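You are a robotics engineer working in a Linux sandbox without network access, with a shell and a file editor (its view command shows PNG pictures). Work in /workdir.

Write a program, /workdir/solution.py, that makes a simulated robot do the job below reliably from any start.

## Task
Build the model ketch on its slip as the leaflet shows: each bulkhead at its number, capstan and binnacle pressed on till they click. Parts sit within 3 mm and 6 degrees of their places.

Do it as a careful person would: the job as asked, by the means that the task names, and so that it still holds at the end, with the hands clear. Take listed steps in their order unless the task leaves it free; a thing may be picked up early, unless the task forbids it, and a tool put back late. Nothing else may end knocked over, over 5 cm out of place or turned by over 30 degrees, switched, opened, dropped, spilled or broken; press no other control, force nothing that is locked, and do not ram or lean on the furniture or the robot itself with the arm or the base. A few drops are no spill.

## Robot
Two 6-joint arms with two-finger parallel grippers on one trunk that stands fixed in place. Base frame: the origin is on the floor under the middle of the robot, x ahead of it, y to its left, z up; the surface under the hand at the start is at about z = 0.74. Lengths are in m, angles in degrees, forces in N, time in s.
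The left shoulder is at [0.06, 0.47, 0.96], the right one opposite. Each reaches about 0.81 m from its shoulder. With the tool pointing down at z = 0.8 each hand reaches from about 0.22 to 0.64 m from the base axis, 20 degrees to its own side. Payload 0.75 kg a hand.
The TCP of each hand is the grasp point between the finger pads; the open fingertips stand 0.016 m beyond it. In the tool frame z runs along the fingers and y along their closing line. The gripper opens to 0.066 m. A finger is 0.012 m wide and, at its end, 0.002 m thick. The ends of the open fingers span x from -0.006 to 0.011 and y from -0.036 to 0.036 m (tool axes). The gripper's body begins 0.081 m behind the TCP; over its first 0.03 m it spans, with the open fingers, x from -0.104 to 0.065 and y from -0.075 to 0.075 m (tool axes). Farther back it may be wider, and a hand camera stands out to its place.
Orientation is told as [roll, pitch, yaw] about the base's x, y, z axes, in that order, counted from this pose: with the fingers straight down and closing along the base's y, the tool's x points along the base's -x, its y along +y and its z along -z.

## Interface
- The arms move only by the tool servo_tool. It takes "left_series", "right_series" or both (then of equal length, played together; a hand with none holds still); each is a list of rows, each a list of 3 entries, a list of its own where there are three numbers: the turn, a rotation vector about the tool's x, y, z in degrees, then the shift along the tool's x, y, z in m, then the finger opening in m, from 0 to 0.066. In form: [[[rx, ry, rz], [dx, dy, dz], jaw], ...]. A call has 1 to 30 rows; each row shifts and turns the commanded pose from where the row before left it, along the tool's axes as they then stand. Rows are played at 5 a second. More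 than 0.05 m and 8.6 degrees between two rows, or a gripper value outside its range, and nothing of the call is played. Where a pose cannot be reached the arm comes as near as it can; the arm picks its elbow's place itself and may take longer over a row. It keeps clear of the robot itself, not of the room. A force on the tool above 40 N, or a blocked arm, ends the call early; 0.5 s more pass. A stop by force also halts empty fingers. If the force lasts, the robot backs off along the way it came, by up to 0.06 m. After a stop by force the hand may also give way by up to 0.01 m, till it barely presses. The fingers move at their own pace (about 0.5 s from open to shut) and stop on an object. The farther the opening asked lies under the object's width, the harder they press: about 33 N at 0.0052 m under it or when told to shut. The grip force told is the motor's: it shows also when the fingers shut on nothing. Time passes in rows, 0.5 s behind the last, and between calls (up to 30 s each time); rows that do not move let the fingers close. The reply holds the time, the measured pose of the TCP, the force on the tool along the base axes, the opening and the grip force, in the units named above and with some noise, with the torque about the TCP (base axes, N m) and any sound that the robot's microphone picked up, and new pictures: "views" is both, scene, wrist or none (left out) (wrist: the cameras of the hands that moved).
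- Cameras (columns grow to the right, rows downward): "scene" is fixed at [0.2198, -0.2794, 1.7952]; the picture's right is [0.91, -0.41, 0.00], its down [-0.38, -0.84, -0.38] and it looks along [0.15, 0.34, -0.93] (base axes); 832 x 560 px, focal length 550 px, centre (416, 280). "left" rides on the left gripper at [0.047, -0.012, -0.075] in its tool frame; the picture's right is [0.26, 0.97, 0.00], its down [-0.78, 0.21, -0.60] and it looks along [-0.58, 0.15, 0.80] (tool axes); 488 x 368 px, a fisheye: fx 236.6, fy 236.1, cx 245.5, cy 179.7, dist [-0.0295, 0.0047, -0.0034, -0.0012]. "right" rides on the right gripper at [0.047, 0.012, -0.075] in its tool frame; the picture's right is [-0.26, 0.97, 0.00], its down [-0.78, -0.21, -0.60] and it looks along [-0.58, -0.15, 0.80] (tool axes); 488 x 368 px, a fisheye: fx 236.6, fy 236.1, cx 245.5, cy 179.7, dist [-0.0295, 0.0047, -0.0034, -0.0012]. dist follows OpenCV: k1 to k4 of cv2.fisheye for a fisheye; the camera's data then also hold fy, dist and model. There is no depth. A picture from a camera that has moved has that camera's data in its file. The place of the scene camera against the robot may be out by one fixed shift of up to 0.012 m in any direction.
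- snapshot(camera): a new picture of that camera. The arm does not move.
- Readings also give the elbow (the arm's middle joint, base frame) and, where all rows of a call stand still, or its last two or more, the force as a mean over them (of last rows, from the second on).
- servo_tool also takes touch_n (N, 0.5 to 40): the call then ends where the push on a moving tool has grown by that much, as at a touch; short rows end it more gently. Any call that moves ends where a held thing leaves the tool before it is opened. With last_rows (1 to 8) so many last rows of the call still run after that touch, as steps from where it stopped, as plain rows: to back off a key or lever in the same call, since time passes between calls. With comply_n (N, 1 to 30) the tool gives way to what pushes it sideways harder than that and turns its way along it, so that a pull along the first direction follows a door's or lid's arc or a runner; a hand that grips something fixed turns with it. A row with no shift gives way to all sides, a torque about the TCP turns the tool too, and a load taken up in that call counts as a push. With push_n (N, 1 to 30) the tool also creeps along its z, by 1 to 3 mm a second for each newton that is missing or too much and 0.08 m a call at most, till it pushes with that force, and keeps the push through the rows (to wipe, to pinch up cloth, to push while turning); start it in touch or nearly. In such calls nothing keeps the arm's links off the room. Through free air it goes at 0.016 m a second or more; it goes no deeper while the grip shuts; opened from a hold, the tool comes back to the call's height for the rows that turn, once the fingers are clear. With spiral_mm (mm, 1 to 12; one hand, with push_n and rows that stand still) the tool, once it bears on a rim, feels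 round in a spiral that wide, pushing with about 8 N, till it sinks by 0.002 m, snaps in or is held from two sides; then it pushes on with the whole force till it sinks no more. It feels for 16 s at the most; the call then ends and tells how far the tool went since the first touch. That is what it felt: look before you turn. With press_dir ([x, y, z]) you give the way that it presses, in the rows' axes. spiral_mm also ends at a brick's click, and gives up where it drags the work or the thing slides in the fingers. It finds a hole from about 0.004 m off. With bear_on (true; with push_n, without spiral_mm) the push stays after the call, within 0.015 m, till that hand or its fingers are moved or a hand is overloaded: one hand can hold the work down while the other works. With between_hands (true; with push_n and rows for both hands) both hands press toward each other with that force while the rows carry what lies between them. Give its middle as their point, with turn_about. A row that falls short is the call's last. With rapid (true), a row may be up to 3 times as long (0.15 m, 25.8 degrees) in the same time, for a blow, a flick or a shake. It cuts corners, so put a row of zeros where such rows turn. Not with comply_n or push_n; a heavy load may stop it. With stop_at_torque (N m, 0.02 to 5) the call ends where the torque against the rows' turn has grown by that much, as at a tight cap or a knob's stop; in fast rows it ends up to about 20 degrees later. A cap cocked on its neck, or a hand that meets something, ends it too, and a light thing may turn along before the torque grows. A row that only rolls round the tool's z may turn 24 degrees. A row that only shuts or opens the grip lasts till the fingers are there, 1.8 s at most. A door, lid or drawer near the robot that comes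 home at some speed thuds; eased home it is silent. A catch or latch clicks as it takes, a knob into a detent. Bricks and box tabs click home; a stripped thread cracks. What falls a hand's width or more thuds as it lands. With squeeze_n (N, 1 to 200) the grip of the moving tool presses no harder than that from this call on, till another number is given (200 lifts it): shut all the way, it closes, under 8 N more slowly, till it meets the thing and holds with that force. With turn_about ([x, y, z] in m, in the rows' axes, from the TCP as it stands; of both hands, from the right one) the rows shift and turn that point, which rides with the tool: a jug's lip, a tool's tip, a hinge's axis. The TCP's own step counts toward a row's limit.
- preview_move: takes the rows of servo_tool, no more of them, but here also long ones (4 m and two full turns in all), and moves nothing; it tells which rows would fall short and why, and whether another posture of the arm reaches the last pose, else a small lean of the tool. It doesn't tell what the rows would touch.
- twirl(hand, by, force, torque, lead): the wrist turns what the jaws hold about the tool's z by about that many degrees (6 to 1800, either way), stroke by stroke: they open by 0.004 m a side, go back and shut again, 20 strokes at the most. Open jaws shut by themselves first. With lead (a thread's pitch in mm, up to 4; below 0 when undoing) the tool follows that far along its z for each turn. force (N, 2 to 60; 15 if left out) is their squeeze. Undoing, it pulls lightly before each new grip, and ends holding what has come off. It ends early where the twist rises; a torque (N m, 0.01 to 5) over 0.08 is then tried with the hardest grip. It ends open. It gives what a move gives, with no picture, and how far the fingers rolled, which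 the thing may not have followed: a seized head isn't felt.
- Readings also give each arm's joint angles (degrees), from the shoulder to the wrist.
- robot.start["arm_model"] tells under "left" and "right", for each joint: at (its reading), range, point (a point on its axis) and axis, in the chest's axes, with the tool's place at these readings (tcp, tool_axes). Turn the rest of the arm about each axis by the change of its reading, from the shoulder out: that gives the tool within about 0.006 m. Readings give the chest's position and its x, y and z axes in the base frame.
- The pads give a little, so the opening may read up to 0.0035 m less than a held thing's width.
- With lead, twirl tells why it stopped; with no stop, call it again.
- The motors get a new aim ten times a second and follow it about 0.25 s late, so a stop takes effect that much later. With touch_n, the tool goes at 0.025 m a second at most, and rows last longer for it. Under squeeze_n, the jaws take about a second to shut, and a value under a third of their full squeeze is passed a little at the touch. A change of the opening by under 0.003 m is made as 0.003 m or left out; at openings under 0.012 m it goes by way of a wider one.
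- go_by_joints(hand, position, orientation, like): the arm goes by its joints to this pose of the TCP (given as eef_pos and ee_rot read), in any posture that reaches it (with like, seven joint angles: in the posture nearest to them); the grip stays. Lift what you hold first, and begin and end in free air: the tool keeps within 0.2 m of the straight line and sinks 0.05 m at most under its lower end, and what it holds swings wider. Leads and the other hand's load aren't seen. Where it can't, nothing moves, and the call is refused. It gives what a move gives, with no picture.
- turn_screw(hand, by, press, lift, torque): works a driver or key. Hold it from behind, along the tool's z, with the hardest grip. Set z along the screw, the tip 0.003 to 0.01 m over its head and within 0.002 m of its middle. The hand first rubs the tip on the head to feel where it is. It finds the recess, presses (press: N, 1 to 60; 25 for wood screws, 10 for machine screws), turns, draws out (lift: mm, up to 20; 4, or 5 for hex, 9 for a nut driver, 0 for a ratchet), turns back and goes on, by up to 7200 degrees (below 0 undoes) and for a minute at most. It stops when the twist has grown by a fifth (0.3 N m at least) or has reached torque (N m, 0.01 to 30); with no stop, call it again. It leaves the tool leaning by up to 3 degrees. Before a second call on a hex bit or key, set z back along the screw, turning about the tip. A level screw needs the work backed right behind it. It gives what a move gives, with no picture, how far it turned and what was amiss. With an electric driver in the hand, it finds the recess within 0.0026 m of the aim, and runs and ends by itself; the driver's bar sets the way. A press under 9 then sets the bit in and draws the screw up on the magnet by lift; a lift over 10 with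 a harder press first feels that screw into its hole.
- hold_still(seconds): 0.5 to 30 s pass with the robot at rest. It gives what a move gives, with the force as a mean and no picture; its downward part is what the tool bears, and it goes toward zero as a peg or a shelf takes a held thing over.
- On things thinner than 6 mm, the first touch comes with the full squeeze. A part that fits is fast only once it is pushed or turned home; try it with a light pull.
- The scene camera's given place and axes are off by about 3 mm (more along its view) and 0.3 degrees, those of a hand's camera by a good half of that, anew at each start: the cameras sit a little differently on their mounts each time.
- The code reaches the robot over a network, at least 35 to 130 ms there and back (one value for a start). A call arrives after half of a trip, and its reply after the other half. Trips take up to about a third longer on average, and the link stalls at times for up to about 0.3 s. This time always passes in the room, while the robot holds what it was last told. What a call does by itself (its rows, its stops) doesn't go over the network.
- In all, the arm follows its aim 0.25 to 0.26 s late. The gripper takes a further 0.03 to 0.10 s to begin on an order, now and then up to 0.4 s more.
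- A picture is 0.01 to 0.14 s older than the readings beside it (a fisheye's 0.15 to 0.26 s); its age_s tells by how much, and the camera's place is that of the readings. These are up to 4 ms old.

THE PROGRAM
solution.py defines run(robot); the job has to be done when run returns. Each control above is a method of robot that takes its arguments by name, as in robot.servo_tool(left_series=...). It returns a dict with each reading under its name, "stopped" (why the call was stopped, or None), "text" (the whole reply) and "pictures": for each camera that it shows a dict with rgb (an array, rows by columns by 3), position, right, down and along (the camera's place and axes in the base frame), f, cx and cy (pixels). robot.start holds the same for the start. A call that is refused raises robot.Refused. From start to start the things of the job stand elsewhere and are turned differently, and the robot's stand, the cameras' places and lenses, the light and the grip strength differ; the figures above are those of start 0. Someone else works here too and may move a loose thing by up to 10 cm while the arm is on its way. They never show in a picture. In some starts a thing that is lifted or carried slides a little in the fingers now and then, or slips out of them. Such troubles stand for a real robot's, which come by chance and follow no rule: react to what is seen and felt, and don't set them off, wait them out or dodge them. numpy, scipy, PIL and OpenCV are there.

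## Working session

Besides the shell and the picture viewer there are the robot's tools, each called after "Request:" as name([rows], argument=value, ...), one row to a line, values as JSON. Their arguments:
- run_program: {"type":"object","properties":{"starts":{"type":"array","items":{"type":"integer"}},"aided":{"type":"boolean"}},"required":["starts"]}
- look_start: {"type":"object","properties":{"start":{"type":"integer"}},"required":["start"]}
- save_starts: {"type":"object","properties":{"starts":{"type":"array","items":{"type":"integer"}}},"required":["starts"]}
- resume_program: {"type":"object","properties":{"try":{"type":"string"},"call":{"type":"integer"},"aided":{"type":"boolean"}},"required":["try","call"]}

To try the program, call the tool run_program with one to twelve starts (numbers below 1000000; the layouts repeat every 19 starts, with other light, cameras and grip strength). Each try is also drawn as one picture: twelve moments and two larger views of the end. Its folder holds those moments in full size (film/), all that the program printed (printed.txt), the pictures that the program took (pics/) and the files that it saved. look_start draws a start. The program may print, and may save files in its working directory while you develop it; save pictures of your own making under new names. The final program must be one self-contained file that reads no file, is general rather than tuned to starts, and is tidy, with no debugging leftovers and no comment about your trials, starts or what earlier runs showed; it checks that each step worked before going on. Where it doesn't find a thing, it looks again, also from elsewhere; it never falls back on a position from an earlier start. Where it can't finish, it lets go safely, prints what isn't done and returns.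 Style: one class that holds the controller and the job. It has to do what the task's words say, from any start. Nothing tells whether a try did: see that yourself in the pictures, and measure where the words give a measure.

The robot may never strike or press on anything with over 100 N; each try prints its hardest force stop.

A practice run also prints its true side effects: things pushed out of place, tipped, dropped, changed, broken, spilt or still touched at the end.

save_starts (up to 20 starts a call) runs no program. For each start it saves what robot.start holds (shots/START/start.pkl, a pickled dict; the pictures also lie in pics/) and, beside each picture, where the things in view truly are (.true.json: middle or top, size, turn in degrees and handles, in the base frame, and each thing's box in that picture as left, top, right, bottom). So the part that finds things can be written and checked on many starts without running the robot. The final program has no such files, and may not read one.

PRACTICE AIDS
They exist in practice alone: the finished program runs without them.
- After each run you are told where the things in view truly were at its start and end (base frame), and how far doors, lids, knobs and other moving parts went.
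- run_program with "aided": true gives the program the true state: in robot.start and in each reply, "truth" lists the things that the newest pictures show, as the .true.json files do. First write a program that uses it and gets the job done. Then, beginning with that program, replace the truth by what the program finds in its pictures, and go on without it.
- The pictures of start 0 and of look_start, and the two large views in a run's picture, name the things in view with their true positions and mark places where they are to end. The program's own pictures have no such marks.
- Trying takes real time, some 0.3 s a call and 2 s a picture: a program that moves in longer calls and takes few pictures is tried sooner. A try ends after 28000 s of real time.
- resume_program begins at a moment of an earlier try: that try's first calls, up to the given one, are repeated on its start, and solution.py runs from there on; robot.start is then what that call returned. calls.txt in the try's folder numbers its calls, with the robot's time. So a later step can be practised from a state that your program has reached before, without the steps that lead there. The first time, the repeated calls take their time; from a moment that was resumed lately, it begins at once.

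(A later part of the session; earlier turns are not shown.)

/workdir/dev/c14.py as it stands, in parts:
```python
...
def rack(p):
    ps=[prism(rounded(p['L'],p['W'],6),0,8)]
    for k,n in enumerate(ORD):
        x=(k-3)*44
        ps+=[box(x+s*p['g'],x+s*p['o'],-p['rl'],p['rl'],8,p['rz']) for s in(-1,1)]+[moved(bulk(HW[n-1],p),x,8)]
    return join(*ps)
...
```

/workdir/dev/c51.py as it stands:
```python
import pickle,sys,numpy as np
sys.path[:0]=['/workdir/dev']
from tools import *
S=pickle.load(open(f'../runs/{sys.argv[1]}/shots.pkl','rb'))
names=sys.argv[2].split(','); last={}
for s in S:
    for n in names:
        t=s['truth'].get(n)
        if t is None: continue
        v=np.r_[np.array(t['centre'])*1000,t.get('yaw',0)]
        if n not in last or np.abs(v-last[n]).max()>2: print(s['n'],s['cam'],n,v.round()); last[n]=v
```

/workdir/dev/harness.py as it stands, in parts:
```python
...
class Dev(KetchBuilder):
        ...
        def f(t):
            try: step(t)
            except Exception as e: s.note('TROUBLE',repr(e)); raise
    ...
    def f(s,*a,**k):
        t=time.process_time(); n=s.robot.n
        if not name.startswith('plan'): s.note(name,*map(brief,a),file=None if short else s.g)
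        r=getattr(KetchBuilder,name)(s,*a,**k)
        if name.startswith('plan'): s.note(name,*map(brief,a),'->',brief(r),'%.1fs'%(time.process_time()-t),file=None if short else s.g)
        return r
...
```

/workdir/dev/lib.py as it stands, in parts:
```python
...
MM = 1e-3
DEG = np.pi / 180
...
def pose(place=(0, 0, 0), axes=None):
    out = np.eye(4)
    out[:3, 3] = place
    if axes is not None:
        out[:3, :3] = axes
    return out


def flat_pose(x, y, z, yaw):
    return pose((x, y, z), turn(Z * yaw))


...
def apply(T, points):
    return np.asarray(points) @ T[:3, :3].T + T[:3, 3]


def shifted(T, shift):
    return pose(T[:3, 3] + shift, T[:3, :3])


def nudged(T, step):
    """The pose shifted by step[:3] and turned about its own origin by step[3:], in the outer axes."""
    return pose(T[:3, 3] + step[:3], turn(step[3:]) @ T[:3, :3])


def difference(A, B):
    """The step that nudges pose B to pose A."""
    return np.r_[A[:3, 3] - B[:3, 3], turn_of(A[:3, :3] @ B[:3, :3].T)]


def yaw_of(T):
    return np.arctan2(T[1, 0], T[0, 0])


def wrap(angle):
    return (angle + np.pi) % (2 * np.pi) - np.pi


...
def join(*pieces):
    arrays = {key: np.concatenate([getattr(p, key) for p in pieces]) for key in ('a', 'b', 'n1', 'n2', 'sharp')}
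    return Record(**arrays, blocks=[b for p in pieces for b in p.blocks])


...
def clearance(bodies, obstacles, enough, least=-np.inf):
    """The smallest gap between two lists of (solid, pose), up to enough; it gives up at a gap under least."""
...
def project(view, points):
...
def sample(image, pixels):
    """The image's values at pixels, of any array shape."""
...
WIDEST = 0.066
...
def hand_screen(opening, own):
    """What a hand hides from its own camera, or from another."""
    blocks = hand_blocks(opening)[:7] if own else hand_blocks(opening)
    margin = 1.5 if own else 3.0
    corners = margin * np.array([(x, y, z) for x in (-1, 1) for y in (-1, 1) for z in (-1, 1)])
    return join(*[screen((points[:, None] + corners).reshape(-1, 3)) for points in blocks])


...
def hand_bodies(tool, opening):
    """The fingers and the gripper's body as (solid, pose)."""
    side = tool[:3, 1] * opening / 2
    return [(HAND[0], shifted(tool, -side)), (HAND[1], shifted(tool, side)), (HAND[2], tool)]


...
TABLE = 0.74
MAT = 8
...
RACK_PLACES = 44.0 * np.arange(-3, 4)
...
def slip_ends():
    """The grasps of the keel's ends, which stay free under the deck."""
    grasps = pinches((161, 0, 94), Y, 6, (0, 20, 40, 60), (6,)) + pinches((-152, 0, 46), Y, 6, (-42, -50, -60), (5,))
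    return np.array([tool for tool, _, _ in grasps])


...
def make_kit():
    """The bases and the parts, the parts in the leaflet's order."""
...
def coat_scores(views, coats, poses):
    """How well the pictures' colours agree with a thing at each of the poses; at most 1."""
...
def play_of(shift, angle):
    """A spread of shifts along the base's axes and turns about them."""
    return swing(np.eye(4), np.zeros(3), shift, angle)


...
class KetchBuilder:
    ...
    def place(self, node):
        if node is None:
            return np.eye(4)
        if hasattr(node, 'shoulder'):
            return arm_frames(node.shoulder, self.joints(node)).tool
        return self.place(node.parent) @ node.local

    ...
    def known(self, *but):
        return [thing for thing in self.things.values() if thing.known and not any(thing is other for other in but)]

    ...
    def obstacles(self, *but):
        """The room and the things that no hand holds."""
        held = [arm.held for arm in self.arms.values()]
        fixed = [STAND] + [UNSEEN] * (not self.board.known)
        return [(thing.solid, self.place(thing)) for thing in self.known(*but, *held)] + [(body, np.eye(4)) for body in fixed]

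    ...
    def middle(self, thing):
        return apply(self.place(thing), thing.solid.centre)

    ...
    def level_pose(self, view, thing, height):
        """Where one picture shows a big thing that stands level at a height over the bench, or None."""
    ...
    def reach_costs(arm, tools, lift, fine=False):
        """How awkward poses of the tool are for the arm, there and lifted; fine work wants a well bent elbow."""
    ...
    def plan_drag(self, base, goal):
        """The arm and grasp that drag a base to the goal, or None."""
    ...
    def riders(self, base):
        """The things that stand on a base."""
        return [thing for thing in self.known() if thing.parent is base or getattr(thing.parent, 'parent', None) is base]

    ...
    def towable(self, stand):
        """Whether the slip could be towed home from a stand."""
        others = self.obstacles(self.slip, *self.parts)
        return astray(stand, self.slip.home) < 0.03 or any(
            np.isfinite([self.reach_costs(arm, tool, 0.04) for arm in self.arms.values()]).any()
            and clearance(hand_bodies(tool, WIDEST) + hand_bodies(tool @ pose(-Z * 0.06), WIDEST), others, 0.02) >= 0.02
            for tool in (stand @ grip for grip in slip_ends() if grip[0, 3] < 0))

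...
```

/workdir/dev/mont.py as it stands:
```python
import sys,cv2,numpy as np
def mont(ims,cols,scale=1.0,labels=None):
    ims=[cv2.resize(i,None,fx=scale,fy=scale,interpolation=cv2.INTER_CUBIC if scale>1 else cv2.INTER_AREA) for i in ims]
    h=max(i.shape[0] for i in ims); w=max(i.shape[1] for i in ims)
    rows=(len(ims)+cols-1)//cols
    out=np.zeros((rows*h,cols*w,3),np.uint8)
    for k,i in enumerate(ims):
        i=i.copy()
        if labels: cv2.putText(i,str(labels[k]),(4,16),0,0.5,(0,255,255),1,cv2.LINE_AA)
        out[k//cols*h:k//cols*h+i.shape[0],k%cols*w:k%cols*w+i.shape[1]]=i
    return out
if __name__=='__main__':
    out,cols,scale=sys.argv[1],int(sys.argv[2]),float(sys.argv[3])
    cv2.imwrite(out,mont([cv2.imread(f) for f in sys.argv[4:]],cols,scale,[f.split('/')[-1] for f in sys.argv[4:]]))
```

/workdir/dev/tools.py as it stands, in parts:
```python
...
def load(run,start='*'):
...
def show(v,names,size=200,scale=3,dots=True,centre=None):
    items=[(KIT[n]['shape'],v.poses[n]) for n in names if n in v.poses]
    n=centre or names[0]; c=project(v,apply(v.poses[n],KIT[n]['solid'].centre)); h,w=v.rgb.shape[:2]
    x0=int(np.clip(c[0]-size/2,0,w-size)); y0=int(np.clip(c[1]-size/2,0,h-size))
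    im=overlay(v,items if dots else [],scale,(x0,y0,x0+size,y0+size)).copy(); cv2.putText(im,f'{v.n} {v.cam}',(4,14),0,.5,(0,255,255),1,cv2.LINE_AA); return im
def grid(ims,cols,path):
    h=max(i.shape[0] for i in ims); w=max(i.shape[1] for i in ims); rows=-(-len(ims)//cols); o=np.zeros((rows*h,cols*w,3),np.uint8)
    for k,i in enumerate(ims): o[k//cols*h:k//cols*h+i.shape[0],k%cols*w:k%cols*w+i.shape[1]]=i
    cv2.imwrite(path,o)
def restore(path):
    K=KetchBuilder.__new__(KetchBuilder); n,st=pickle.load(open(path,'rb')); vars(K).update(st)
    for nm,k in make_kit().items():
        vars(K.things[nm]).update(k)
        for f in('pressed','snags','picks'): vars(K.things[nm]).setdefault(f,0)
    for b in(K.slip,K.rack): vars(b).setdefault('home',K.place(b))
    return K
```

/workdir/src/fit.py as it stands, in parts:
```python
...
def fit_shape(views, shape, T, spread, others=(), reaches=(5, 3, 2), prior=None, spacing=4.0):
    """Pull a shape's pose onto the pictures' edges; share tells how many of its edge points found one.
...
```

View /workdir/v/a.png

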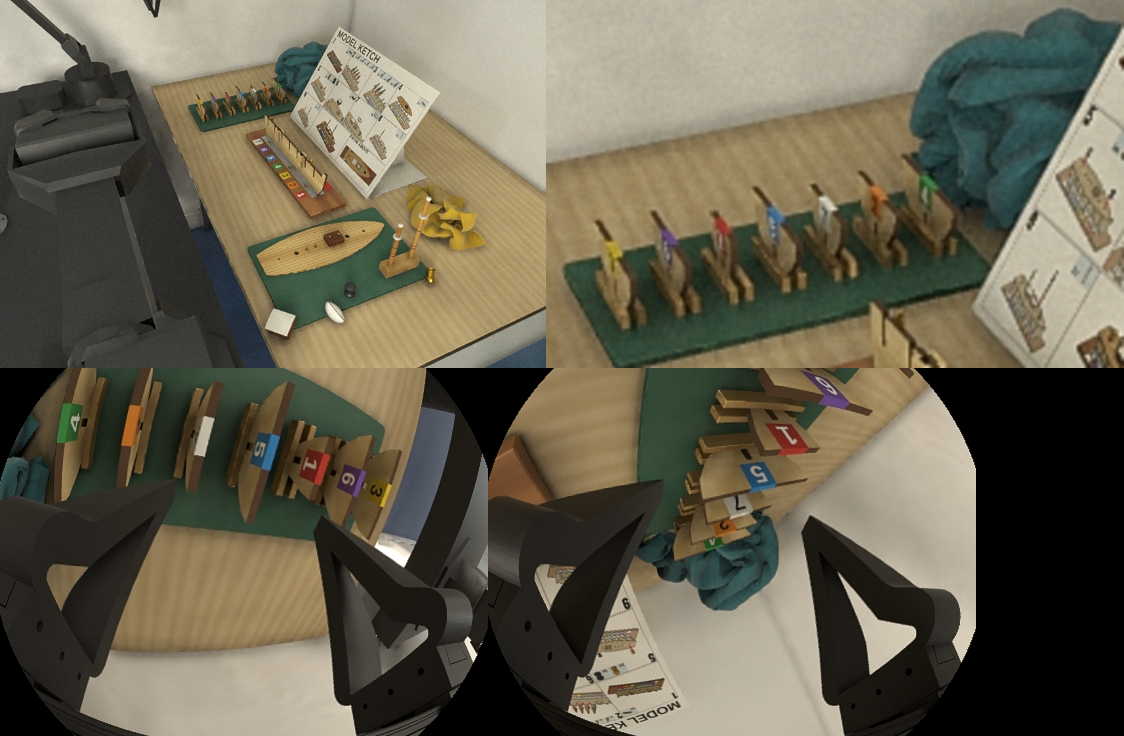

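```bash
cd /workdir/dev && sed -n 70,140p tools.py | cut -c1-220; cat > c52.py <<'E'
from tools import *
import glob
def survey_views(run):
    S=load(run); return S
for run in sys.argv[1:]:
    K=restore(f'../runs/{run}/cp_survey.pkl'); S=pickle.load(open(f'../runs/{run}/shots.pkl','rb'))
    for s in S[:5]:
        v=Record(**s); v.smooth=cv2.GaussianBlur(v.rgb.astype(np.float32),(0,0),.6); v.maps={}; v.screens=[]
        if 'rack' not in v.fits: continue
        R=v.poses['rack']; P=np.array([R@pose((x*MM,0,MAT*MM)) for x in RACK_PLACES])
        M=np.array([coat_scores([v],K.things[f'bulkhead {k}'].coats,P) for k in range(1,8)])
        print(run,v.n,v.cam); print(M.round(2))
        print(np.array([sample(v.tones,project(v,apply(T,np.array([[0,y,.05] for y in(-.006,0,.006)])))).mean(0) for T in P]).T.round(2))
E
python3 c52.py 033_start101
```

```text
    ps.append(screen([(x,y,-h) for x in(-38,25) for y in(-76,76) for h in(69,100)]))
    return join(*ps)
def hand_view(s):
    v=make_view(s['pic']);h=s['cam'];r=s['rep']
    v.tool=inverse(v.pose)@pose(r[h+'_eef_pos'],rpy(*r[h+'_ee_rot']));v.w=r[h+'_width']
    v.screens=[(finger_screen(v.w),v.tool)]
    return v
def show_mask(v):
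    px=np.stack(np.meshgrid(np.arange(488),np.arange(368)),-1).reshape(-1,2)
    sh,T=v.screens[0];B=inverse(T)
    m=hidden(sh,B[:3,3],apply(B,pixel_rays(v,px)*.5)).reshape(368,488)
    im=v.rgb[:,:,::-1].copy();im[m&(cv2.erode(m.astype(np.uint8),np.ones((3,3)))==0)]=(0,255,0);return im
CAL={('005_start7','left'):([1.94,-0.824,0.262,-4.808,0.376,2.711],[0.92,0.256,1.525,0.176,0.021,0.124])}
def calibrated(run,s):
    v=hand_view(s);h=s['cam'];d=pickle.load(open(f'/workdir/runs/{run}/log.pkl','rb'))[0][1];am=d['arm_model'][h]
    M=inverse(pose(np.array(am['tcp'])+[0,0,.96],np.array(am['tool_axes'])))@make_view(d['pictures'][h]).told
    t=v.told@inverse(M);v.q=ik(h,t[:3,3],t[:3,:3]);v.M=M
    if (run,h) in CAL:
        o,m=map(np.array,CAL[run,h]);v.pose=pose(*fk(h,v.q+o*DEG))@nudged(M,np.r_[m[:3]*MM,m[3:]*DEG])
    return v
class Replay:
    def __init__(s,run): s.start=pickle.load(open(f'/workdir/runs/{run}/log.pkl','rb'))[0][1]
def replay_view(K,s):
    K.read(s['rep']);cam=K.scene if s['cam']=='scene' else K.arms[s['cam']].camera
    v=K.take_view(cam,s['pic']);K.set_screens(v);return v
KIT=None
def load(run,start='*'):
    import glob
    global KIT
    KIT=KIT or make_kit()
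    out=[]
    for s in pickle.load(open(glob.glob(f'/workdir/runs/{run:03d}_start{start}')[0]+'/shots.pkl','rb')):
        v=Record(**s); v.smooth=cv2.GaussianBlur(v.rgb.astype(np.float32),(0,0),.6)
        v.maps={}
        if run<=15 and hasattr(v,'poses'): v.poses={k:v.pose@T for k,T in v.poses.items()}; v.hands={k:(w,v.pose@T,h) for k,(w,T,h) in v.hands.items()}
        v.screens=[(hand_screen(round(w,3),n==v.cam),T) for n,(w,T,_) in getattr(v,'hands',{}).items()]; out.append(v)
    return out
def show(v,names,size=200,scale=3,dots=True,centre=None):
    items=[(KIT[n]['shape'],v.poses[n]) for n in names if n in v.poses]
    n=centre or names[0]; c=project(v,apply(v.poses[n],KIT[n]['solid'].centre)); h,w=v.rgb.shape[:2]
    x0=int(np.clip(c[0]-size/2,0,w-size)); y0=int(np.clip(c[1]-size/2,0,h-size))
    im=overlay(v,items if dots else [],scale,(x0,y0,x0+size,y0+size)).copy(); cv2.putText(im,f'{v.n} {v.cam}',(4,14),0,.5,(0,255,255),1,cv2.LINE_AA); return im
def grid(ims,cols,path):
    h=max(i.shape[0] for i in ims); w=max(i.shape[1] for i in ims); rows=-(-len(ims)//cols); o=np.zeros((rows*h,cols*w,3),np.uint8)
    for k,i in enumerate(ims): o[k//cols*h:k//cols*h+i.shape[0],k%cols*w:k%cols*w+i.shape[1]]=i
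    cv2.imwrite(path,o)
def restore(path):
    K=KetchBuilder.__new__(KetchBuilder); n,st=pickle.load(open(path,'rb')); vars(K).update(st)
    for nm,k in make_kit().items():
        vars(K.things[nm]).update(k)
        for f in('pressed','snags','picks'): vars(K.things[nm]).setdefault(f,0)
    for b in(K.slip,K.rack): vars(b).setdefault('home',K.place(b))
    return K
033_start101 6 scene
[[0.29 0.08 0.22 0.08 0.13 0.26 0.17]
 [0.33 0.08 0.11 0.13 0.21 0.66 0.25]
 [0.59 0.12 0.16 0.19 0.24 0.32 0.3 ]
 [0.3  0.14 0.15 0.2  0.24 0.35 0.4 ]
 [0.31 0.13 0.15 0.29 0.25 0.35 0.3 ]
 [0.35 0.25 0.16 0.17 0.25 0.36 0.3 ]
 [0.34 0.3  0.13 0.24 0.71 0.33 0.31]]
[[-0.01  0.11  0.66 -0.49 -0.11  0.24 -0.63]
 [-0.63  0.71  0.08  0.53  0.21 -0.25 -0.16]
 [-0.07 -0.23 -0.44 -0.13  0.39 -0.13 -0.45]]
033_start101 12 left
[[0.21 0.26 0.67 0.26 0.24 0.17 0.19]
 [0.38 0.34 0.24 0.34 0.29 0.74 0.33]
 [0.82 0.31 0.15 0.31 0.17 0.25 0.31]
 [0.39 0.32 0.14 0.32 0.14 0.26 0.66]
 [0.39 0.31 0.15 0.57 0.15 0.26 0.33]
 [0.4  0.67 0.23 0.35 0.24 0.26 0.31]
 [0.35 0.43 0.34 0.44 0.61 0.28 0.43]]
[[-0.    0.16  0.85 -0.8  -0.12  0.35 -0.83]
 [-0.67  0.84  0.15  0.62  0.22 -0.56 -0.34]
 [ 0.03 -0.15 -0.4  -0.18  0.39 -0.23 -0.44]]
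033_start101 14 left
[[0.1  0.13 0.68 0.21 0.28 0.29 0.21]
 [0.11 0.21 0.31 0.3  0.27 0.59 0.18]
 [0.12 0.23 0.34 0.36 0.41 0.38 0.34]
 [0.12 0.24 0.3  0.36 0.42 0.33 0.47]
 [0.12 0.24 0.3  0.62 0.42 0.36 0.35]
 [0.11 0.56 0.39 0.38 0.42 0.37 0.36]
 [0.11 0.21 0.3  0.37 0.82 0.2  0.29]]
[[-0.01  0.18  0.84 -0.61 -0.09  0.22 -0.64]
 [ 0.    0.86  0.12  0.55  0.18 -0.29 -0.08]
 [ 0.18 -0.13 -0.42 -0.16  0.33 -0.13 -0.47]]
```

```bash
cd /workdir/dev
grep -h "TROUBLE.*not where" ../runs/02[3-9]_*/log.txt ../runs/03[0-3]_*/log.txt | sed 's/^\[[0-9]*\] //' | sort | uniq -c | sort -rn; cat > c52.py <<'E'
from tools import *
import glob
from scipy.optimize import linear_sum_assignment as lsa
KIT=make_kit(); keys=[KIT[f'bulkhead {k}']['coats'][:1] for k in range(1,8)]
true=np.argsort([3,6,1,5,7,2,4])
for d in sorted(glob.glob('../runs/03[123]_start*')):
    S=pickle.load(open(d+'/shots.pkl','rb')); out=[]; V=[]
    for s in S[:5]:
        v=Record(**s)
        if 'rack' not in v.fits: continue
        v.smooth=cv2.GaussianBlur(v.rgb.astype(np.float32),(0,0),.6); v.maps={}
        v.screens=[(hand_screen(round(w,3),n==v.cam),T) for n,(w,T,_) in v.hands.items()]
        R=v.poses['rack']; P=np.array([R@pose((x*MM,0,MAT*MM)) for x in RACK_PLACES])
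        M=np.array([coat_scores([v],k,P) for k in keys]); V.append(M)
        t=true if M[range(7),true].sum()>M[range(7),6-true].sum() else 6-true
        own=M[range(7),t]; riv=np.array([np.delete(M[:,t[k]],k).max() for k in range(7)])
        out.append('%s own %s riv %.2f %s'%(v.cam[0],' '.join('%2d'%(100*x) for x in own),(own-riv).min(),'' if (lsa(-M)[1]==t).all() else 'WRONG'))
    print(d[8:].ljust(13),' | '.join(out))
E
python3 c52.py
```

```text
      8 TROUBLE RuntimeError('the binnacle is not where it was')
      5 TROUBLE RuntimeError('the short mast is not where it was')
      3 TROUBLE RuntimeError('the capstan is not where it was')
      2 TROUBLE RuntimeError('the cabin is not where it was')
      1 TROUBLE RuntimeError('the tall mast is not where it was')
      1 TROUBLE RuntimeError('the slip is not where it was')
      1 TROUBLE RuntimeError('the dinghy is not where it was')
      1 TROUBLE RuntimeError('the deck is not where it was')
      1 TROUBLE RuntimeError('the bulkhead 4 is not where it was')
031_start0    s own 47 55 54 38 38 54 68 riv 0.38  | l own 34 61  0  7 41 12 53 riv -0.00  | l own 36 45 72 26 24 37 76 riv -0.06 
031_start1    s own 41 60 44 51 42 35 77 riv 0.20  | l own 51  0 71  0 46 46 64 riv 0.00  | l own 36  0 49  0 45 29 52 riv 0.00 WRONG
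031_start3    s own 61 68 67 60 67 71 81 riv 0.61  | l own 41 70 70 37 47 22 69 riv 0.18  | l own 30 79  0 44 32  0 43 riv 0.00 WRONG
031_start4    s own 32 68 38 37 29 31 90 riv 0.07  | l own 51 68 81 43 44 40 71 riv 0.14  | l own 55 45  0 18 47 40 80 riv 0.00 
031_start5    s own 59 53 76 45 60 66 48 riv 0.46  | l own 30 74 80 42 48 38 80 riv 0.34  | l own 30  0 74  0 45 38 77 riv 0.00 WRONG
031_start6    s own 64 56 52 55 51 45 90 riv 0.27  | l own 55 77 88 57 50 51 56 riv 0.33  | l own 61 51  0 20 46 34 77 riv 0.00 
031_start7    s own 38 65 45 26 18 32 88 riv 0.01  | l own 48 78 70 46 54 38 81 riv 0.30  | l own 36 55 69 43 31 37 81 riv 0.12 
031_start8    s own 64 77 69 55 55 62 84 riv 0.52  | l own 49 76 64 46 53 37 77 riv 0.35  | l own 39 66 71 47 36 43 81 riv 0.18 
032_start1    s own 40 59 44 51 41 35 78 riv 0.20  | l own 50  0 66  0 47 48 61 riv 0.00  | l own 43 63 40 27 49 50 74 riv 0.23 
032_start10   s own 42 72 34 41 34 40 83 riv 0.20  | l own 55 78 74 56 44 49 71 riv 0.31  | l own 33 62 47 11 37 40 88 riv 0.01 
032_start11   s own 66 64 69 56 58 52 74 riv 0.48  | l own  0  0  0  0  0  0  0 riv 0.00 WRONG | l own  0 48  0  0  0  0 18 riv 0.00 WRONG | l own 42 76  0 50 46  0 77 riv 0.00 WRONG | l own 18 78  0 22 29  0 31 riv 0.00 WRONG
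032_start12   s own 33 69 37 38 31 26 78 riv -0.04  | l own 44 84  0 32 45  0 68 riv 0.00 WRONG | l own 41  0 72  0 31 35 80 riv -0.06 WRONG
032_start14   s own 54 46 50 50 58 57 66 riv 0.46  | l own  0  0  0  0  3  0 13 riv 0.00 WRONG | l own  0  0  0  0  0  0  0 riv 0.00 WRONG | l own 59  5  3  0 52 17 78 riv 0.00 WRONG | l own 40 69 71 35 26 35 87 riv 0.07 
032_start15   s own 42 60 39 48 35 36 69 riv 0.25  | l own 47 87 70 43 52 38 56 riv 0.25  | l own 36 62 62  2 39 41 86 riv 0.00 
032_start16   s own 55 60 52 52 60 50 60 riv 0.49  | l own 44 75 68 39 53 44 66 riv 0.35  | l own 23 71 54 46 38 34 53 riv 0.25 
032_start17   s own 63 69 68 57 63 63 95 riv 0.55  | l own 48 76 65 51 54 32 78 riv 0.33  | l own 42 81 47 50 33 25 53 riv 0.27 
032_start9    s own 61 78 67 59 65 62 94 riv 0.59  | l own 50 69 77 33 40 45 65 riv 0.14  | l own 30 67 77 38 39 35 83 riv 0.28 
033_start100  s own 39 57 52 35 35 43 47 riv 0.29  | l own 40 79 62 44 46 26 64 riv 0.28  | l own 32 63 56 40 33 29 30 riv 0.29 
033_start101  s own 16 53 45 16 16 24 87 riv -0.09  | l own 59 87 78 59 48 54 61 riv 0.30  | l own 66 43  0 20 48 49 72 riv 0.00 
033_start102  s own 42 56 35 45 39 38 78 riv 0.23  | l own 45 72 59 40 42 15 73 riv 0.09  | l own 37 48 69 40 31 40 76 riv 0.18 
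033_start103  s own 32 54 27 51 38 26 92 riv -0.01  | l own 49 63 69 45 45 30 66 riv 0.29  | l own 39 56 75 41 40 43 82 riv 0.29 
033_start104  s own 36 82 40 45 38 33 95 riv 0.08  | l own 46  3 75  0 56 46 85 riv 0.00 WRONG | l own 29 56 76 37 42 37 80 riv 0.26 
033_start105  s own 41 71 56 32 39 49 81 riv 0.31  | l own 55 65 81 55 44 48 70 riv 0.32  | l own 39 56 48  9 44 40 85 riv -0.01 
033_start106  s own 36 50 60  9  9 21 76 riv 0.01  | l own  0  0  0  0  0  0  0 riv 0.00 WRONG | l own  0  0  8  0  7 21 22 riv -0.02 WRONG | l own 43  0 73  0 46 43 72 riv 0.00  | l own 34 70 60 42 45 33 44 riv 0.30 
033_start107  s own -4  2  1 -1 -4 -5  8 riv -0.13 WRONG | l own 54 83  0 15 46  2 71 riv -0.04 WRONG | l own 39  0 69  0 30 38 80 riv -0.01 
```

```bash
cd /workdir/dev && sed -n 1,36p ../runs/033_start107/steps.txt | grep -v travel | cut -c1-110; awk -F'[][]' '$2<=70' ../runs/033_start107/log.txt | cut -c1-130; python3 - <<'E'
from tools import *
S=load(33,107)
ims=[show(S[0],['rack','slip'],240,2),show(S[0],['rack'],240,2,False)]
grid(ims,2,'../v/a.png')
E
```

```text
[0] overview
[5]    see scene bench 0.87/338 ok 1.7mm 0.2deg
[5] found bench (0.637 0.045 0.740 y0 t0)  2s
[5]    see scene slip 0.76/272 ok 0.4mm 0.0deg
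[5] found slip (0.488 0.037 0.740 y-99 t0) [-6.7  0.7 -0.1] 2s
[5]    see scene board 0.83/79 ok 0.2mm 0.2deg
[5] found board (0.448 -0.283 0.740 y0 t0) [-7.1  6.8  0. ] 2s
[5]    see scene rack 0.65/255 ok 34.5mm 0.0deg
[5] found rack (0.446 0.374 0.740 y-4 t0)  2s
[5]    see scene deck 0.96/85 ok 1.4mm 0.8deg
[5] look arr [slip] [] [0.20 0.26] [left]
[7]    see left slip 0.77/369 ok 0.9mm 1.4deg
[7]    see left board 0.63/26 ok 0.1mm 0.0deg
[7] look arr [slip] [arr] [0.20 0.26] [left]
[9]    see left slip 0.84/494 ok 4.4mm 1.0deg
[9]    see left board 0.77/129 ok 1.8mm 0.1deg
[9] look arr [rack] [] [0.20 0.26] [left]
[11]    see left rack 0.59/403 ok 8.8mm 0.6deg
[11]    see left rack 0.74/382 ok 0.0mm 0.1deg
[11]    see left bulkhead 1 0.00/0 BAD 0.0mm 0.0deg
[11]    see left bulkhead 2 0.73/89 ok 0.3mm 0.2deg
[11]    see left bulkhead 3 0.69/49 ok 0.1mm 0.1deg
[11]    see left bulkhead 4 0.90/120 ok 0.3mm 0.5deg
[11]    see left bulkhead 5 0.71/79 ok 0.4mm 0.4deg
[11]    see left bulkhead 6 0.54/143 ok 0.4mm 0.3deg
[11]    see left bulkhead 7 0.32/45 BAD 0.0mm 0.1deg
[11] look arr [rack] [arr] [0.20 0.26] [left]
[13]    see left rack 0.61/315 ok 10.1mm 0.6deg
[13]    see left rack 0.66/322 ok 0.3mm 0.1deg
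[13]    see left bulkhead 1 0.43/104 BAD 0.1mm 0.1deg
[5] found bench (0.637 0.045 0.740 y0 t0)  2s
[5] found slip (0.488 0.037 0.740 y-99 t0) [-6.7  0.7 -0.1] 2s
[5] found board (0.448 -0.283 0.740 y0 t0) [-7.1  6.8  0. ] 2s
[5] found rack (0.446 0.374 0.740 y-4 t0)  2s
[21] examine rec capstan rec (0.494 -0.319 0.771 y-57 t0)
[26] found capstan (0.494 -0.320 0.747 y-155 t1) [ 6.6  4.4 -1.2] 4s
[26] examine rec binnacle rec (0.555 -0.401 0.758 y-116 t90)
[30] found binnacle (0.553 -0.400 0.756 y133 t90) [ 5.6  4.3 -0.9] 4s
[30] examine rec cabin rec (0.329 -0.404 0.747 y162 t0)
[35] found cabin (0.326 -0.400 0.745 y158 t16) [ 4.5  4.5 -1.6] 7s
[35] examine rec dinghy rec (0.377 -0.350 0.750 y-89 t0)
[40] found dinghy (0.392 -0.352 0.750 y-90 t1) [4.9 4.1 1.6] 5s
[40] SURVEY sim 125 [array([ 0.2,  0. ,  0.1,  0. , -0.2, -4.2]), array([ 0.6,  0.1,  0.1, -0.4, -1.9, -1.1])]
[40] == checkpoint survey
[40] == checkpoint bulkhead 2
[40] plan_carry bulkhead 2 -> [[left 0 46] 2.05] 0.1s
[52] DROP bulkhead 2 (0.556 0.370 0.759 y-4 t0)
[54] TROUBLE RuntimeError('dropped')
```

View /workdir/v/a.png

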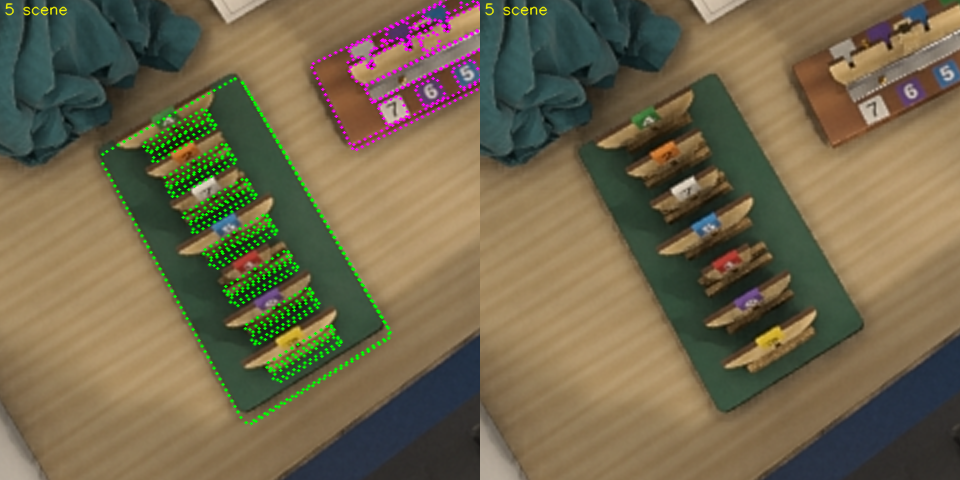

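```bash
cd /workdir/dev && cat ../src/fit.py; cat > c53.py <<'E'
from tools import *
run,st=sys.argv[1:3]
K=restore(f'../runs/{run}_start{st}/cp_survey.pkl'); S=load(int(run),st); v=S[0]; v.camera=K.scene; v.pose=K.place(K.scene)
true=K.place(K.rack)
for t in K.parts: t.known=False
K.rack.known=False
rel=lambda T:(difference(T,true)*(1e3,1e3,1e3,1/DEG,1/DEG,1/DEG))[[0,1,5]].round(1)
T=K.level_pose(v,K.rack,0); print('level',rel(T))
for x in np.arange(-48,49,8):
    P=shifted(true,true[:3,0]*x*MM); f=fit_shape([v],K.rack.shape,P,play_of((2*MM,2*MM,.3*MM),Z*DEG),[],(3,2))
    print(x,rel(f.pose),'%.2f %.2f %d'%(f.share,f.merit,f.count),coat_scores([v],K.rack.coats,f.pose[None]).round(2),[coat_scores([v],[c],f.pose[None]).round(2)[0] for c in K.rack.coats])
E
python3 c53.py 033 107
```

```text
# ---------------------------------------------------------------- fitting shapes to pictures

def edge_rows(view, T, points, normal):
    """How far edge points move along their normals (pixels) as the pose is nudged."""
    seen = apply(T, points)
    moves = project(view, seen[:, None] + 1e-5 * np.eye(3)) - project(view, seen)[:, None]
    gradient = np.sum(moves * normal[:, None], 2) / 1e-5
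    return np.c_[gradient, np.cross(seen - T[:3, 3], gradient)]


def fit_shape(views, shape, T, spread, others=(), reaches=(5, 3, 2), prior=None, spacing=4.0):
    """Pull a shape's pose onto the pictures' edges; share tells how many of its edge points found one.

    spread (6 x k) holds the steps by which the prior pose may be off, as columns of one standard deviation."""
    prior = T if prior is None else prior
    amount = np.linalg.lstsq(spread, difference(T, prior), rcond=None)[0]
    T = nudged(prior, spread @ amount)
    for reach in reaches:
        found = [edge_points(view, shape, T, others, spacing, min(2.2, 0.55 * spacing)) for view in views]
        if sum(len(edges.points) for edges in found) < 8:
            return Record(pose=T, share=0.0, count=0, merit=0.0, cov=spread @ spread.T)
        for view, edges in zip(views, found):
            offset, edges.strength = find_edges(view, edges.pixels, edges.normal, reach)
            edges.goal = edges.pixels + offset[:, None] * edges.normal
        strength = np.concatenate([edges.strength for edges in found])
        for scale in np.array([0.5, 0.3, 0.2, 0.2]) * reach:
            miss = np.concatenate([np.sum((edges.goal - project(view, apply(T, edges.points))) * edges.normal, 1)
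                                   for view, edges in zip(views, found)])
            rows = np.concatenate([edge_rows(view, T, edges.points, edges.normal) for view, edges in zip(views, found)]) @ spread
            weight = strength / (1 + (miss / scale) ** 2) ** 2 * spacing / 4
            information = rows.T @ (rows * weight[:, None]) + np.eye(len(amount))
            amount = amount + np.linalg.solve(information, rows.T @ (weight * miss) - amount)
            T = nudged(prior, spread @ amount)
    agree = (strength > 0.2) * np.exp(-0.5 * (miss / 0.7) ** 2)
    return Record(pose=T, share=agree.mean(), count=len(miss), merit=agree.sum() / (len(miss) + 10),
                  cov=spread @ np.linalg.inv(information) @ spread.T)


def edge_maps(view, width):
    """For eight directions, how strong an edge lies near each pixel."""
    if width in view.maps:
        return view.maps[width]
    gx, gy = (cv2.Sobel(view.smooth, cv2.CV_32F, *d) / 8 for d in ((1, 0), (0, 1)))
    xx, xy, yy = (gx * gx).sum(2), (gx * gy).sum(2), (gy * gy).sum(2)
    size = np.sqrt(xx + yy)
    twice = np.arctan2(2 * xy, xx - yy)
    maps = []
    for k in range(8):
        strong = (size / (size + 12) * np.maximum(np.cos(twice - k * np.pi / 4), 0) ** 2).astype(np.float32)
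        maps.append(cv2.GaussianBlur(strong, (0, 0), width) - cv2.GaussianBlur(strong, (0, 0), 4 * width))
    return view.maps.setdefault(width, np.array(maps))


def edge_scores(view, maps, seen, normal):
    """Mean edge strength for each candidate; seen is candidates x points x 3."""
    pixels = project(view, seen)
    column, row = np.moveaxis(np.round(pixels).astype(int), -1, 0)
    direction = np.round(np.arctan2(normal[:, 1], normal[:, 0]) * 8 / np.pi).astype(int) % 8
    values = maps[direction, np.clip(row, 0, maps.shape[1] - 1), np.clip(column, 0, maps.shape[2] - 1)]
    return (values * in_picture(view, pixels)).mean(1)


def seek_shape(view, shape, T, spread, others=(), tries=4, spacing=4.0, draws=3000):
    """Fit a shape whose pose may be off by many pixels."""
    edges = edge_points(view, shape, T, others, spacing)
    starts = [T]
    if len(edges.points) >= 8:
        pick = np.linspace(0, len(edges.points) - 1, min(len(edges.points), 160)).astype(int)
        arms, normal = edges.points[pick] @ T[:3, :3].T, edges.normal[pick]
        rows = edge_rows(view, T, edges.points[pick], normal) @ spread
        metric = rows.T @ rows / len(rows)
        random = np.random.default_rng(0)
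        amounts = random.normal(size=(draws, spread.shape[1])) * 1.3
        for width in (3.0, 2.0, 1.3):
            steps = amounts @ spread.T
            seen = np.einsum('kij,nj->kni', Rotation.from_rotvec(steps[:, 3:]).as_matrix(), arms)
            score = edge_scores(view, edge_maps(view, width), seen + T[:3, 3] + steps[:, None, :3], normal)
            ranked = amounts[np.argsort(-score * np.exp(-0.02 * np.sum(amounts ** 2, 1)))]
            best = []
            while len(ranked) and len(best) < (tries if width < 1.5 else 12):
                best.append(ranked[0])
                gap = ranked - ranked[0]
                ranked = ranked[np.sum(gap @ metric * gap, 1) > 2 * width ** 2]
            near = np.linalg.cholesky(np.linalg.inv(metric / (0.45 * width) ** 2 + 2 * np.eye(len(metric))))
            amounts = np.repeat(best, draws // 24, 0)
            amounts = np.r_[best, amounts + random.normal(size=amounts.shape) @ near.T]
        starts += [nudged(T, spread @ amount) for amount in best]
    fits = [fit_shape([view], shape, start, spread, others, (4, 2.5), T, 1.5 * spacing) for start in starts]
    return fit_shape([view], shape, max(fits, key=lambda f: f.merit).pose, spread, others, (3, 2, 2), T, spacing)


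def swing(T, pivot, shift, angle):
    """The spread of a pose that may shift and may turn about a pivot; the columns are steps for nudged()."""
    arm = T[:3, 3] - pivot
    columns = [np.r_[s * axis, 0, 0, 0] for s, axis in zip(np.broadcast_to(shift, 3), (X, Y, Z)) if s]
    columns += [np.r_[np.cross(axis, arm), axis] * a for a, axis in zip(np.broadcast_to(angle, 3), (X, Y, Z)) if a]
    return np.array(columns).T


def match_shape(view, shape, T, spread, others=()):
    """Fit a shape, with as wide a search as the spread of its pose calls for."""
    arms = (shape.a[::max(1, len(shape.a) // 40)]) @ T[:3, :3].T
    pixels = project(view, arms + T[:3, 3])
    inside = in_picture(view, pixels, -30)
    if not inside.any():
        return Record(pose=T, share=0.0, count=0, merit=0.0, cov=spread @ spread.T)
    moved = [project(view, arms + T[:3, 3] + step[:3] + np.cross(step[3:], arms)) - pixels for step in spread.T]
    doubt = np.sqrt(np.square(moved).sum((0, 2)))[inside].mean()
    spacing = np.clip(np.ptp(pixels[inside], axis=0).max() / 30, 2.0, 4.0)
    if doubt > 1.6:
        return seek_shape(view, shape, T, spread, others, spacing=spacing, draws=3000 if doubt > 5 else 720)
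    return fit_shape([view], shape, T, spread, others, (4, 2.5, 2), spacing=spacing)
level [ 8.  -1.1 -0.1]
-48 [-46.9   3.3  -0.1] 0.59 0.57 239 [0.51] [np.float64(0.53), np.float64(0.47)]
-40 [-39.    2.7  -0.1] 0.54 0.52 240 [0.62] [np.float64(0.55), np.float64(0.76)]
-32 [-31.5   2.1  -0.1] 0.62 0.59 251 [0.55] [np.float64(0.55), np.float64(0.54)]
-24 [-25.8   1.6  -0.1] 0.61 0.59 259 [0.43] [np.float64(0.54), np.float64(0.22)]
-16 [-14.1   0.7  -0.1] 0.55 0.53 255 [0.36] [np.float64(0.54), np.float64(0.02)]
-8 [-7.4  0.1 -0.1] 0.61 0.59 267 [0.46] [np.float64(0.54), np.float64(0.31)]
0 [-0.5 -0.4 -0.1] 0.65 0.62 262 [0.56] [np.float64(0.54), np.float64(0.61)]
8 [ 7.8 -1.1 -0.1] 0.74 0.71 281 [0.69] [np.float64(0.62), np.float64(0.83)]
16 [16.6 -1.8 -0.1] 0.62 0.60 295 [0.54] [np.float64(0.61), np.float64(0.39)]
24 [24.1 -2.4 -0.1] 0.58 0.56 299 [0.39] [np.float64(0.51), np.float64(0.16)]
32 [32.2 -3.  -0.1] 0.65 0.63 294 [0.36] [np.float64(0.5), np.float64(0.1)]
40 [38.5 -3.5 -0.1] 0.59 0.57 290 [0.46] [np.float64(0.52), np.float64(0.33)]
48 [47.3 -4.2 -0.1] 0.50 0.48 297 [0.54] [np.float64(0.5), np.float64(0.63)]
```

```bash
cd /workdir/dev && python3 c51.py 033_start100 "board,slip,rack" | head -30; cat > c50.py <<'E'
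from tools import *
for r in ('033_start100','031_start5'):
  K=restore(f'../runs/{r}/cp_deck.pkl')
  print(r,'; '.join('%s %s %.0f'%(t.name,K.middle(t)[:2].round(3),yaw_of(K.place(t))/DEG) for t in K.known() if t.name[:4]!='bulk'))
  goal=flat_pose(.393,.099,TABLE,-93*DEG)
  for T in (K.place(K.slip),goal):
    print({t.name:round(float(g)*1e3,1) for t in K.known(K.slip,K.bench,*K.riders(K.slip)) for g in [clearance([(K.slip.solid,T)],[(t.solid,K.place(t))],.05)] if g<.05})
  print(K.plan_drag(K.slip,goal) is not None,K.towable(goal))
E
python3 c50.py
```

```text
5 scene board [ 557. -234.  755.  -91.]
5 scene slip [614.  97. 791. -91.]
5 scene rack [560. 435. 750. -83.]
61 left slip [ 505.  101.  791. -100.]
124 left rack [502. 435. 750. -68.]
137 left slip [ 481.  106.  791. -100.]
200 left slip [457. 112. 791. -79.]
245 left board [ 567. -258.  755.  -91.]
245 left slip [476.  23. 791. -41.]
715 scene board [ 543. -289.  755.  -94.]
033_start100 bench [ 0.738 -0.158] -0; slip [0.48  0.103] -100; rack [0.501 0.432] 21; board [ 0.555 -0.234] -1; deck [ 0.555 -0.187] -1; capstan [ 0.555 -0.371] -163; binnacle [ 0.606 -0.352] 12; cabin [ 0.374 -0.31 ] 158; dinghy [ 0.486 -0.299] -93; short mast [ 0.638 -0.304] -1; tall mast [ 0.688 -0.306] -1
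{'rack': 23.3, 'board': 27.4, 'deck': 36.7}
{'rack': 12.1, 'board': 28.1, 'bulkhead 3': 46.1, 'deck': 44.1}
False False
031_start5 bench [ 0.738 -0.16 ] 0; slip [0.453 0.099] -93; rack [0.504 0.432] 22; board [ 0.555 -0.235] -1; deck [ 0.556 -0.187] -1; capstan [ 0.512 -0.398] -93; binnacle [ 0.608 -0.352] 20; cabin [ 0.375 -0.311] 157; dinghy [ 0.485 -0.3  ] -91; short mast [ 0.639 -0.306] -1; tall mast [ 0.688 -0.307] -1
{'rack': 13.7, 'board': 30.7, 'deck': 40.4}
{'rack': 12.0, 'board': 29.0, 'deck': 44.4}
True True
```

```bash
cd /workdir/dev && cat > c50.py <<'E'
from tools import *
for r in ('033_start100','031_start5'):
  K=restore(f'../runs/{r}/cp_deck.pkl'); base=K.slip
  goal=flat_pose(.393,.099,TABLE,-93*DEG); start=K.place(base); riders=K.riders(base)
  print(r,[a.errors.sum(0)/DEG for a in K.arms.values()])
  step=difference(goal,start); path=np.array([nudged(start,step*s) for s in np.linspace(0,1,5)])
  others=K.obstacles(base,K.bench,*riders)
  print([round(float(clearance([(base.solid,T)],others,.01))*1e3,1) for T in path])
  for T in path: print({t.name:round(float(g)*1e3,1) for t in K.known(K.slip,K.bench,*K.riders(K.slip)) for g in [clearance([(K.slip.solid,T)],[(t.solid,K.place(t))],.02)] if g<.02})
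  oth=K.obstacles(K.slip,*K.parts)
  for g in slip_ends():
    if g[0,3]<0:
      tool=goal@g; print([np.round(K.reach_costs(a,tool,.04),1) for a in K.arms.values()],round(clearance(hand_bodies(tool,WIDEST)+hand_bodies(tool@pose(-Z*.06),WIDEST),oth,.03)*1e3,1),end=' ; ')
  print()
E
python3 c50.py; cd ..; for r in runs/031_start* runs/032_start* runs/030_start{13,18,2}; do echo -n "${r#runs/} "; grep -h "\] drag" $r/log.txt | sed 's/\[\([0-9]*\)\] drag //; s/ 0.740//; s/ t0//' | tr '\n' ' '; echo; done
```

```text
033_start100 [array([ 0.405, -0.338,  0.236, -1.924,  0.025,  1.383]), array([ 0.281, -0.315,  0.468, -1.152,  0.101, -1.607])]
[10.0, 10.0, 10.0, 8.7, 10.0]
{}
{'rack': 17.7}
{'rack': 11.3}
{'rack': 8.7}
{'rack': 12.1}
[np.float64(0.1), np.float64(inf)] 2.2 ; [np.float64(0.1), np.float64(inf)] -7.3 ; [np.float64(0.2), np.float64(inf)] -7.3 ; [np.float64(0.1), np.float64(inf)] -16.0 ; [np.float64(0.4), np.float64(inf)] -15.9 ; [np.float64(0.1), np.float64(inf)] -17.9 ; 
031_start5 [array([ 0.374,  0.032, -0.078, -1.781,  0.143,  1.297]), array([ 0.216, -0.099,  0.206, -0.991,  0.392, -2.188])]
[10.0, 10.0, 10.0, 10.0, 10.0]
{'rack': 13.7}
{'rack': 10.2}
{'rack': 10.5}
{'rack': 11.2}
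{'rack': 12.0}
[np.float64(0.1), np.float64(inf)] 28.8 ; [np.float64(0.1), np.float64(inf)] 18.7 ; [np.float64(0.2), np.float64(inf)] 18.6 ; [np.float64(0.1), np.float64(inf)] 4.7 ; [np.float64(0.4), np.float64(inf)] 6.5 ; [np.float64(0.1), np.float64(inf)] -12.7 ; 
031_start0 slip (0.370 0.142 y-101) slip (0.314 0.103 y-87) 
031_start1 slip (0.340 0.082 y-111) slip (0.314 0.044 y-96) 
031_start3 slip (0.324 0.124 y-87) slip (0.297 0.046 y-86) 
031_start4 slip (0.347 0.111 y-103) slip (0.308 0.031 y-87) 
031_start5 slip (0.432 0.093 y-106) rack (0.500 0.432 y22) slip (0.393 0.099 y-93) rack (0.562 0.429 y7) 
031_start6 slip (0.320 0.069 y-102) slip (0.322 0.030 y-86) 
031_start7 slip (0.299 0.083 y-88) 
031_start8 slip (0.331 0.142 y-89) slip (0.303 0.101 y-88) 
032_start1 slip (0.340 0.083 y-111) slip (0.314 0.044 y-96) 
032_start10 slip (0.356 0.124 y-96) rack (0.469 0.426 y2) slip (0.354 0.047 y-81) rack (0.530 0.425 y2) 
032_start11 slip (0.350 0.096 y-108) slip (0.297 0.056 y-93) 
032_start12 slip (0.347 0.077 y-114) slip (0.321 0.038 y-83) 
032_start14 slip (0.338 0.048 y-112) slip (0.313 0.050 y-96) 
032_start15 slip (0.335 0.079 y-79) 
032_start16 slip (0.367 0.127 y-99) slip (0.339 0.089 y-84) 
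032_start17 slip (0.300 0.084 y-98) 
032_start9 slip (0.352 0.091 y-108) slip (0.298 0.054 y-93) 
030_start13 slip (0.380 0.109 y-105) slip (0.353 0.112 0.739 y-90) 
030_start18 slip (0.338 0.061 y-83) 
030_start2 slip (0.382 0.064 y72) slip (0.299 0.026 y95) 
```

```bash
cd /workdir/dev && cat > c54.py <<'E'
from tools import *
import glob,re
for d in sorted(glob.glob('../runs/03[0-3]_start*')):
    try: S=pickle.load(open(d+'/shots.pkl','rb'))
    except Exception: continue
    out=[]
    for l in open(d+'/log.txt'):
        m=re.match(r'\[(\d+)\] drag (\w+) \(([\d.]+) ([-\d.]+) [\d.]+ y([-\d]+)',l)
        if not m: continue
        n,b,x,y,w=int(m[1]),m[2],float(m[3]),float(m[4]),float(m[5])
        V=[s for s in S if s['n']>n and b in s['fits']][:2]
        if len(V)<2: continue
        A,B=V[0]['poses'][b],V[1]['poses'][b]; wrap=lambda a:(a+180)%360-180
        out.append('%s %+.0f>%+.0f (%.0f %.0f)'%(b[0],wrap(w-yaw_of(A)/DEG),wrap((yaw_of(B)-yaw_of(A))/DEG),1e3*(B[0,3]-x),1e3*(B[1,3]-y)))
    print(d[8:].ljust(13),'  '.join(out))
E
python3 c54.py
```

```text
030_start13   s -30>-30 (3 1)  s +15>+8 (8 1)
030_start18   s +30>+27 (6 5)
030_start2    s -30>-22 (5 2)  s +15>+14 (5 8)
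030_start5    s -15>-11 (9 2)  r +15>+14 (-1 -1)  s +16>+13 (4 1)  r -15>-13 (-5 -0)  s -2>+0 (-202 6)
031_start0    s -14>-15 (4 -1)  s +15>+14 (3 4)
031_start1    s -15>-14 (4 1)  s +15>+7 (5 9)
031_start3    s +1>+1 (3 0)  s +1>+1 (3 11)
031_start4    s -15>+1 (21 -1)  s +0>+2 (17 25)
031_start5    s -15>-1 (21 4)  r +14>+14 (-0 -1)  s -0>+1 (4 2)  r -15>-13 (-4 1)
031_start6    s -15>-15 (5 1)  s +15>+9 (3 8)
031_start7    s +0>+0 (3 4)
031_start8    s -15>-15 (2 -0)  s +0>-1 (8 8)
032_start1    s -15>-15 (4 1)  s +15>+9 (5 6)
032_start10   s -14>-14 (4 -0)  r -0>+0 (2 -0)  s +15>+14 (0 15)  r -0>+0 (-1 -0)
032_start11   s -15>-15 (3 1)  s +15>+13 (2 8)
032_start12   s -15>-15 (5 2)  s +31>+17 (8 6)
032_start14   s -45>-44 (4 2)  s +15>+11 (1 2)
032_start15   s +16>+15 (6 1)
032_start16   s +0>+0 (1 2)  s +15>+7 (3 8)
032_start17   s -15>-15 (5 -1)
032_start9    s -15>-15 (5 1)  s +15>+4 (9 8)
033_start100  s -15>-9 (10 3)  r +14>+14 (0 1)  s +0>-0 (5 3)  s +45>+21 (6 5)  s +60>+38 (-10 -8)
033_start101  s -0>+1 (1 8)
033_start102  s +1>+0 (1 2)
033_start103  s -14>-14 (7 -0)
033_start104  s -30>-28 (7 6)  s +31>+24 (8 7)
033_start105  s +1>+1 (5 2)
033_start106  s +16>+15 (6 3)
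033_start107  s +15>+15 (5 1)
```

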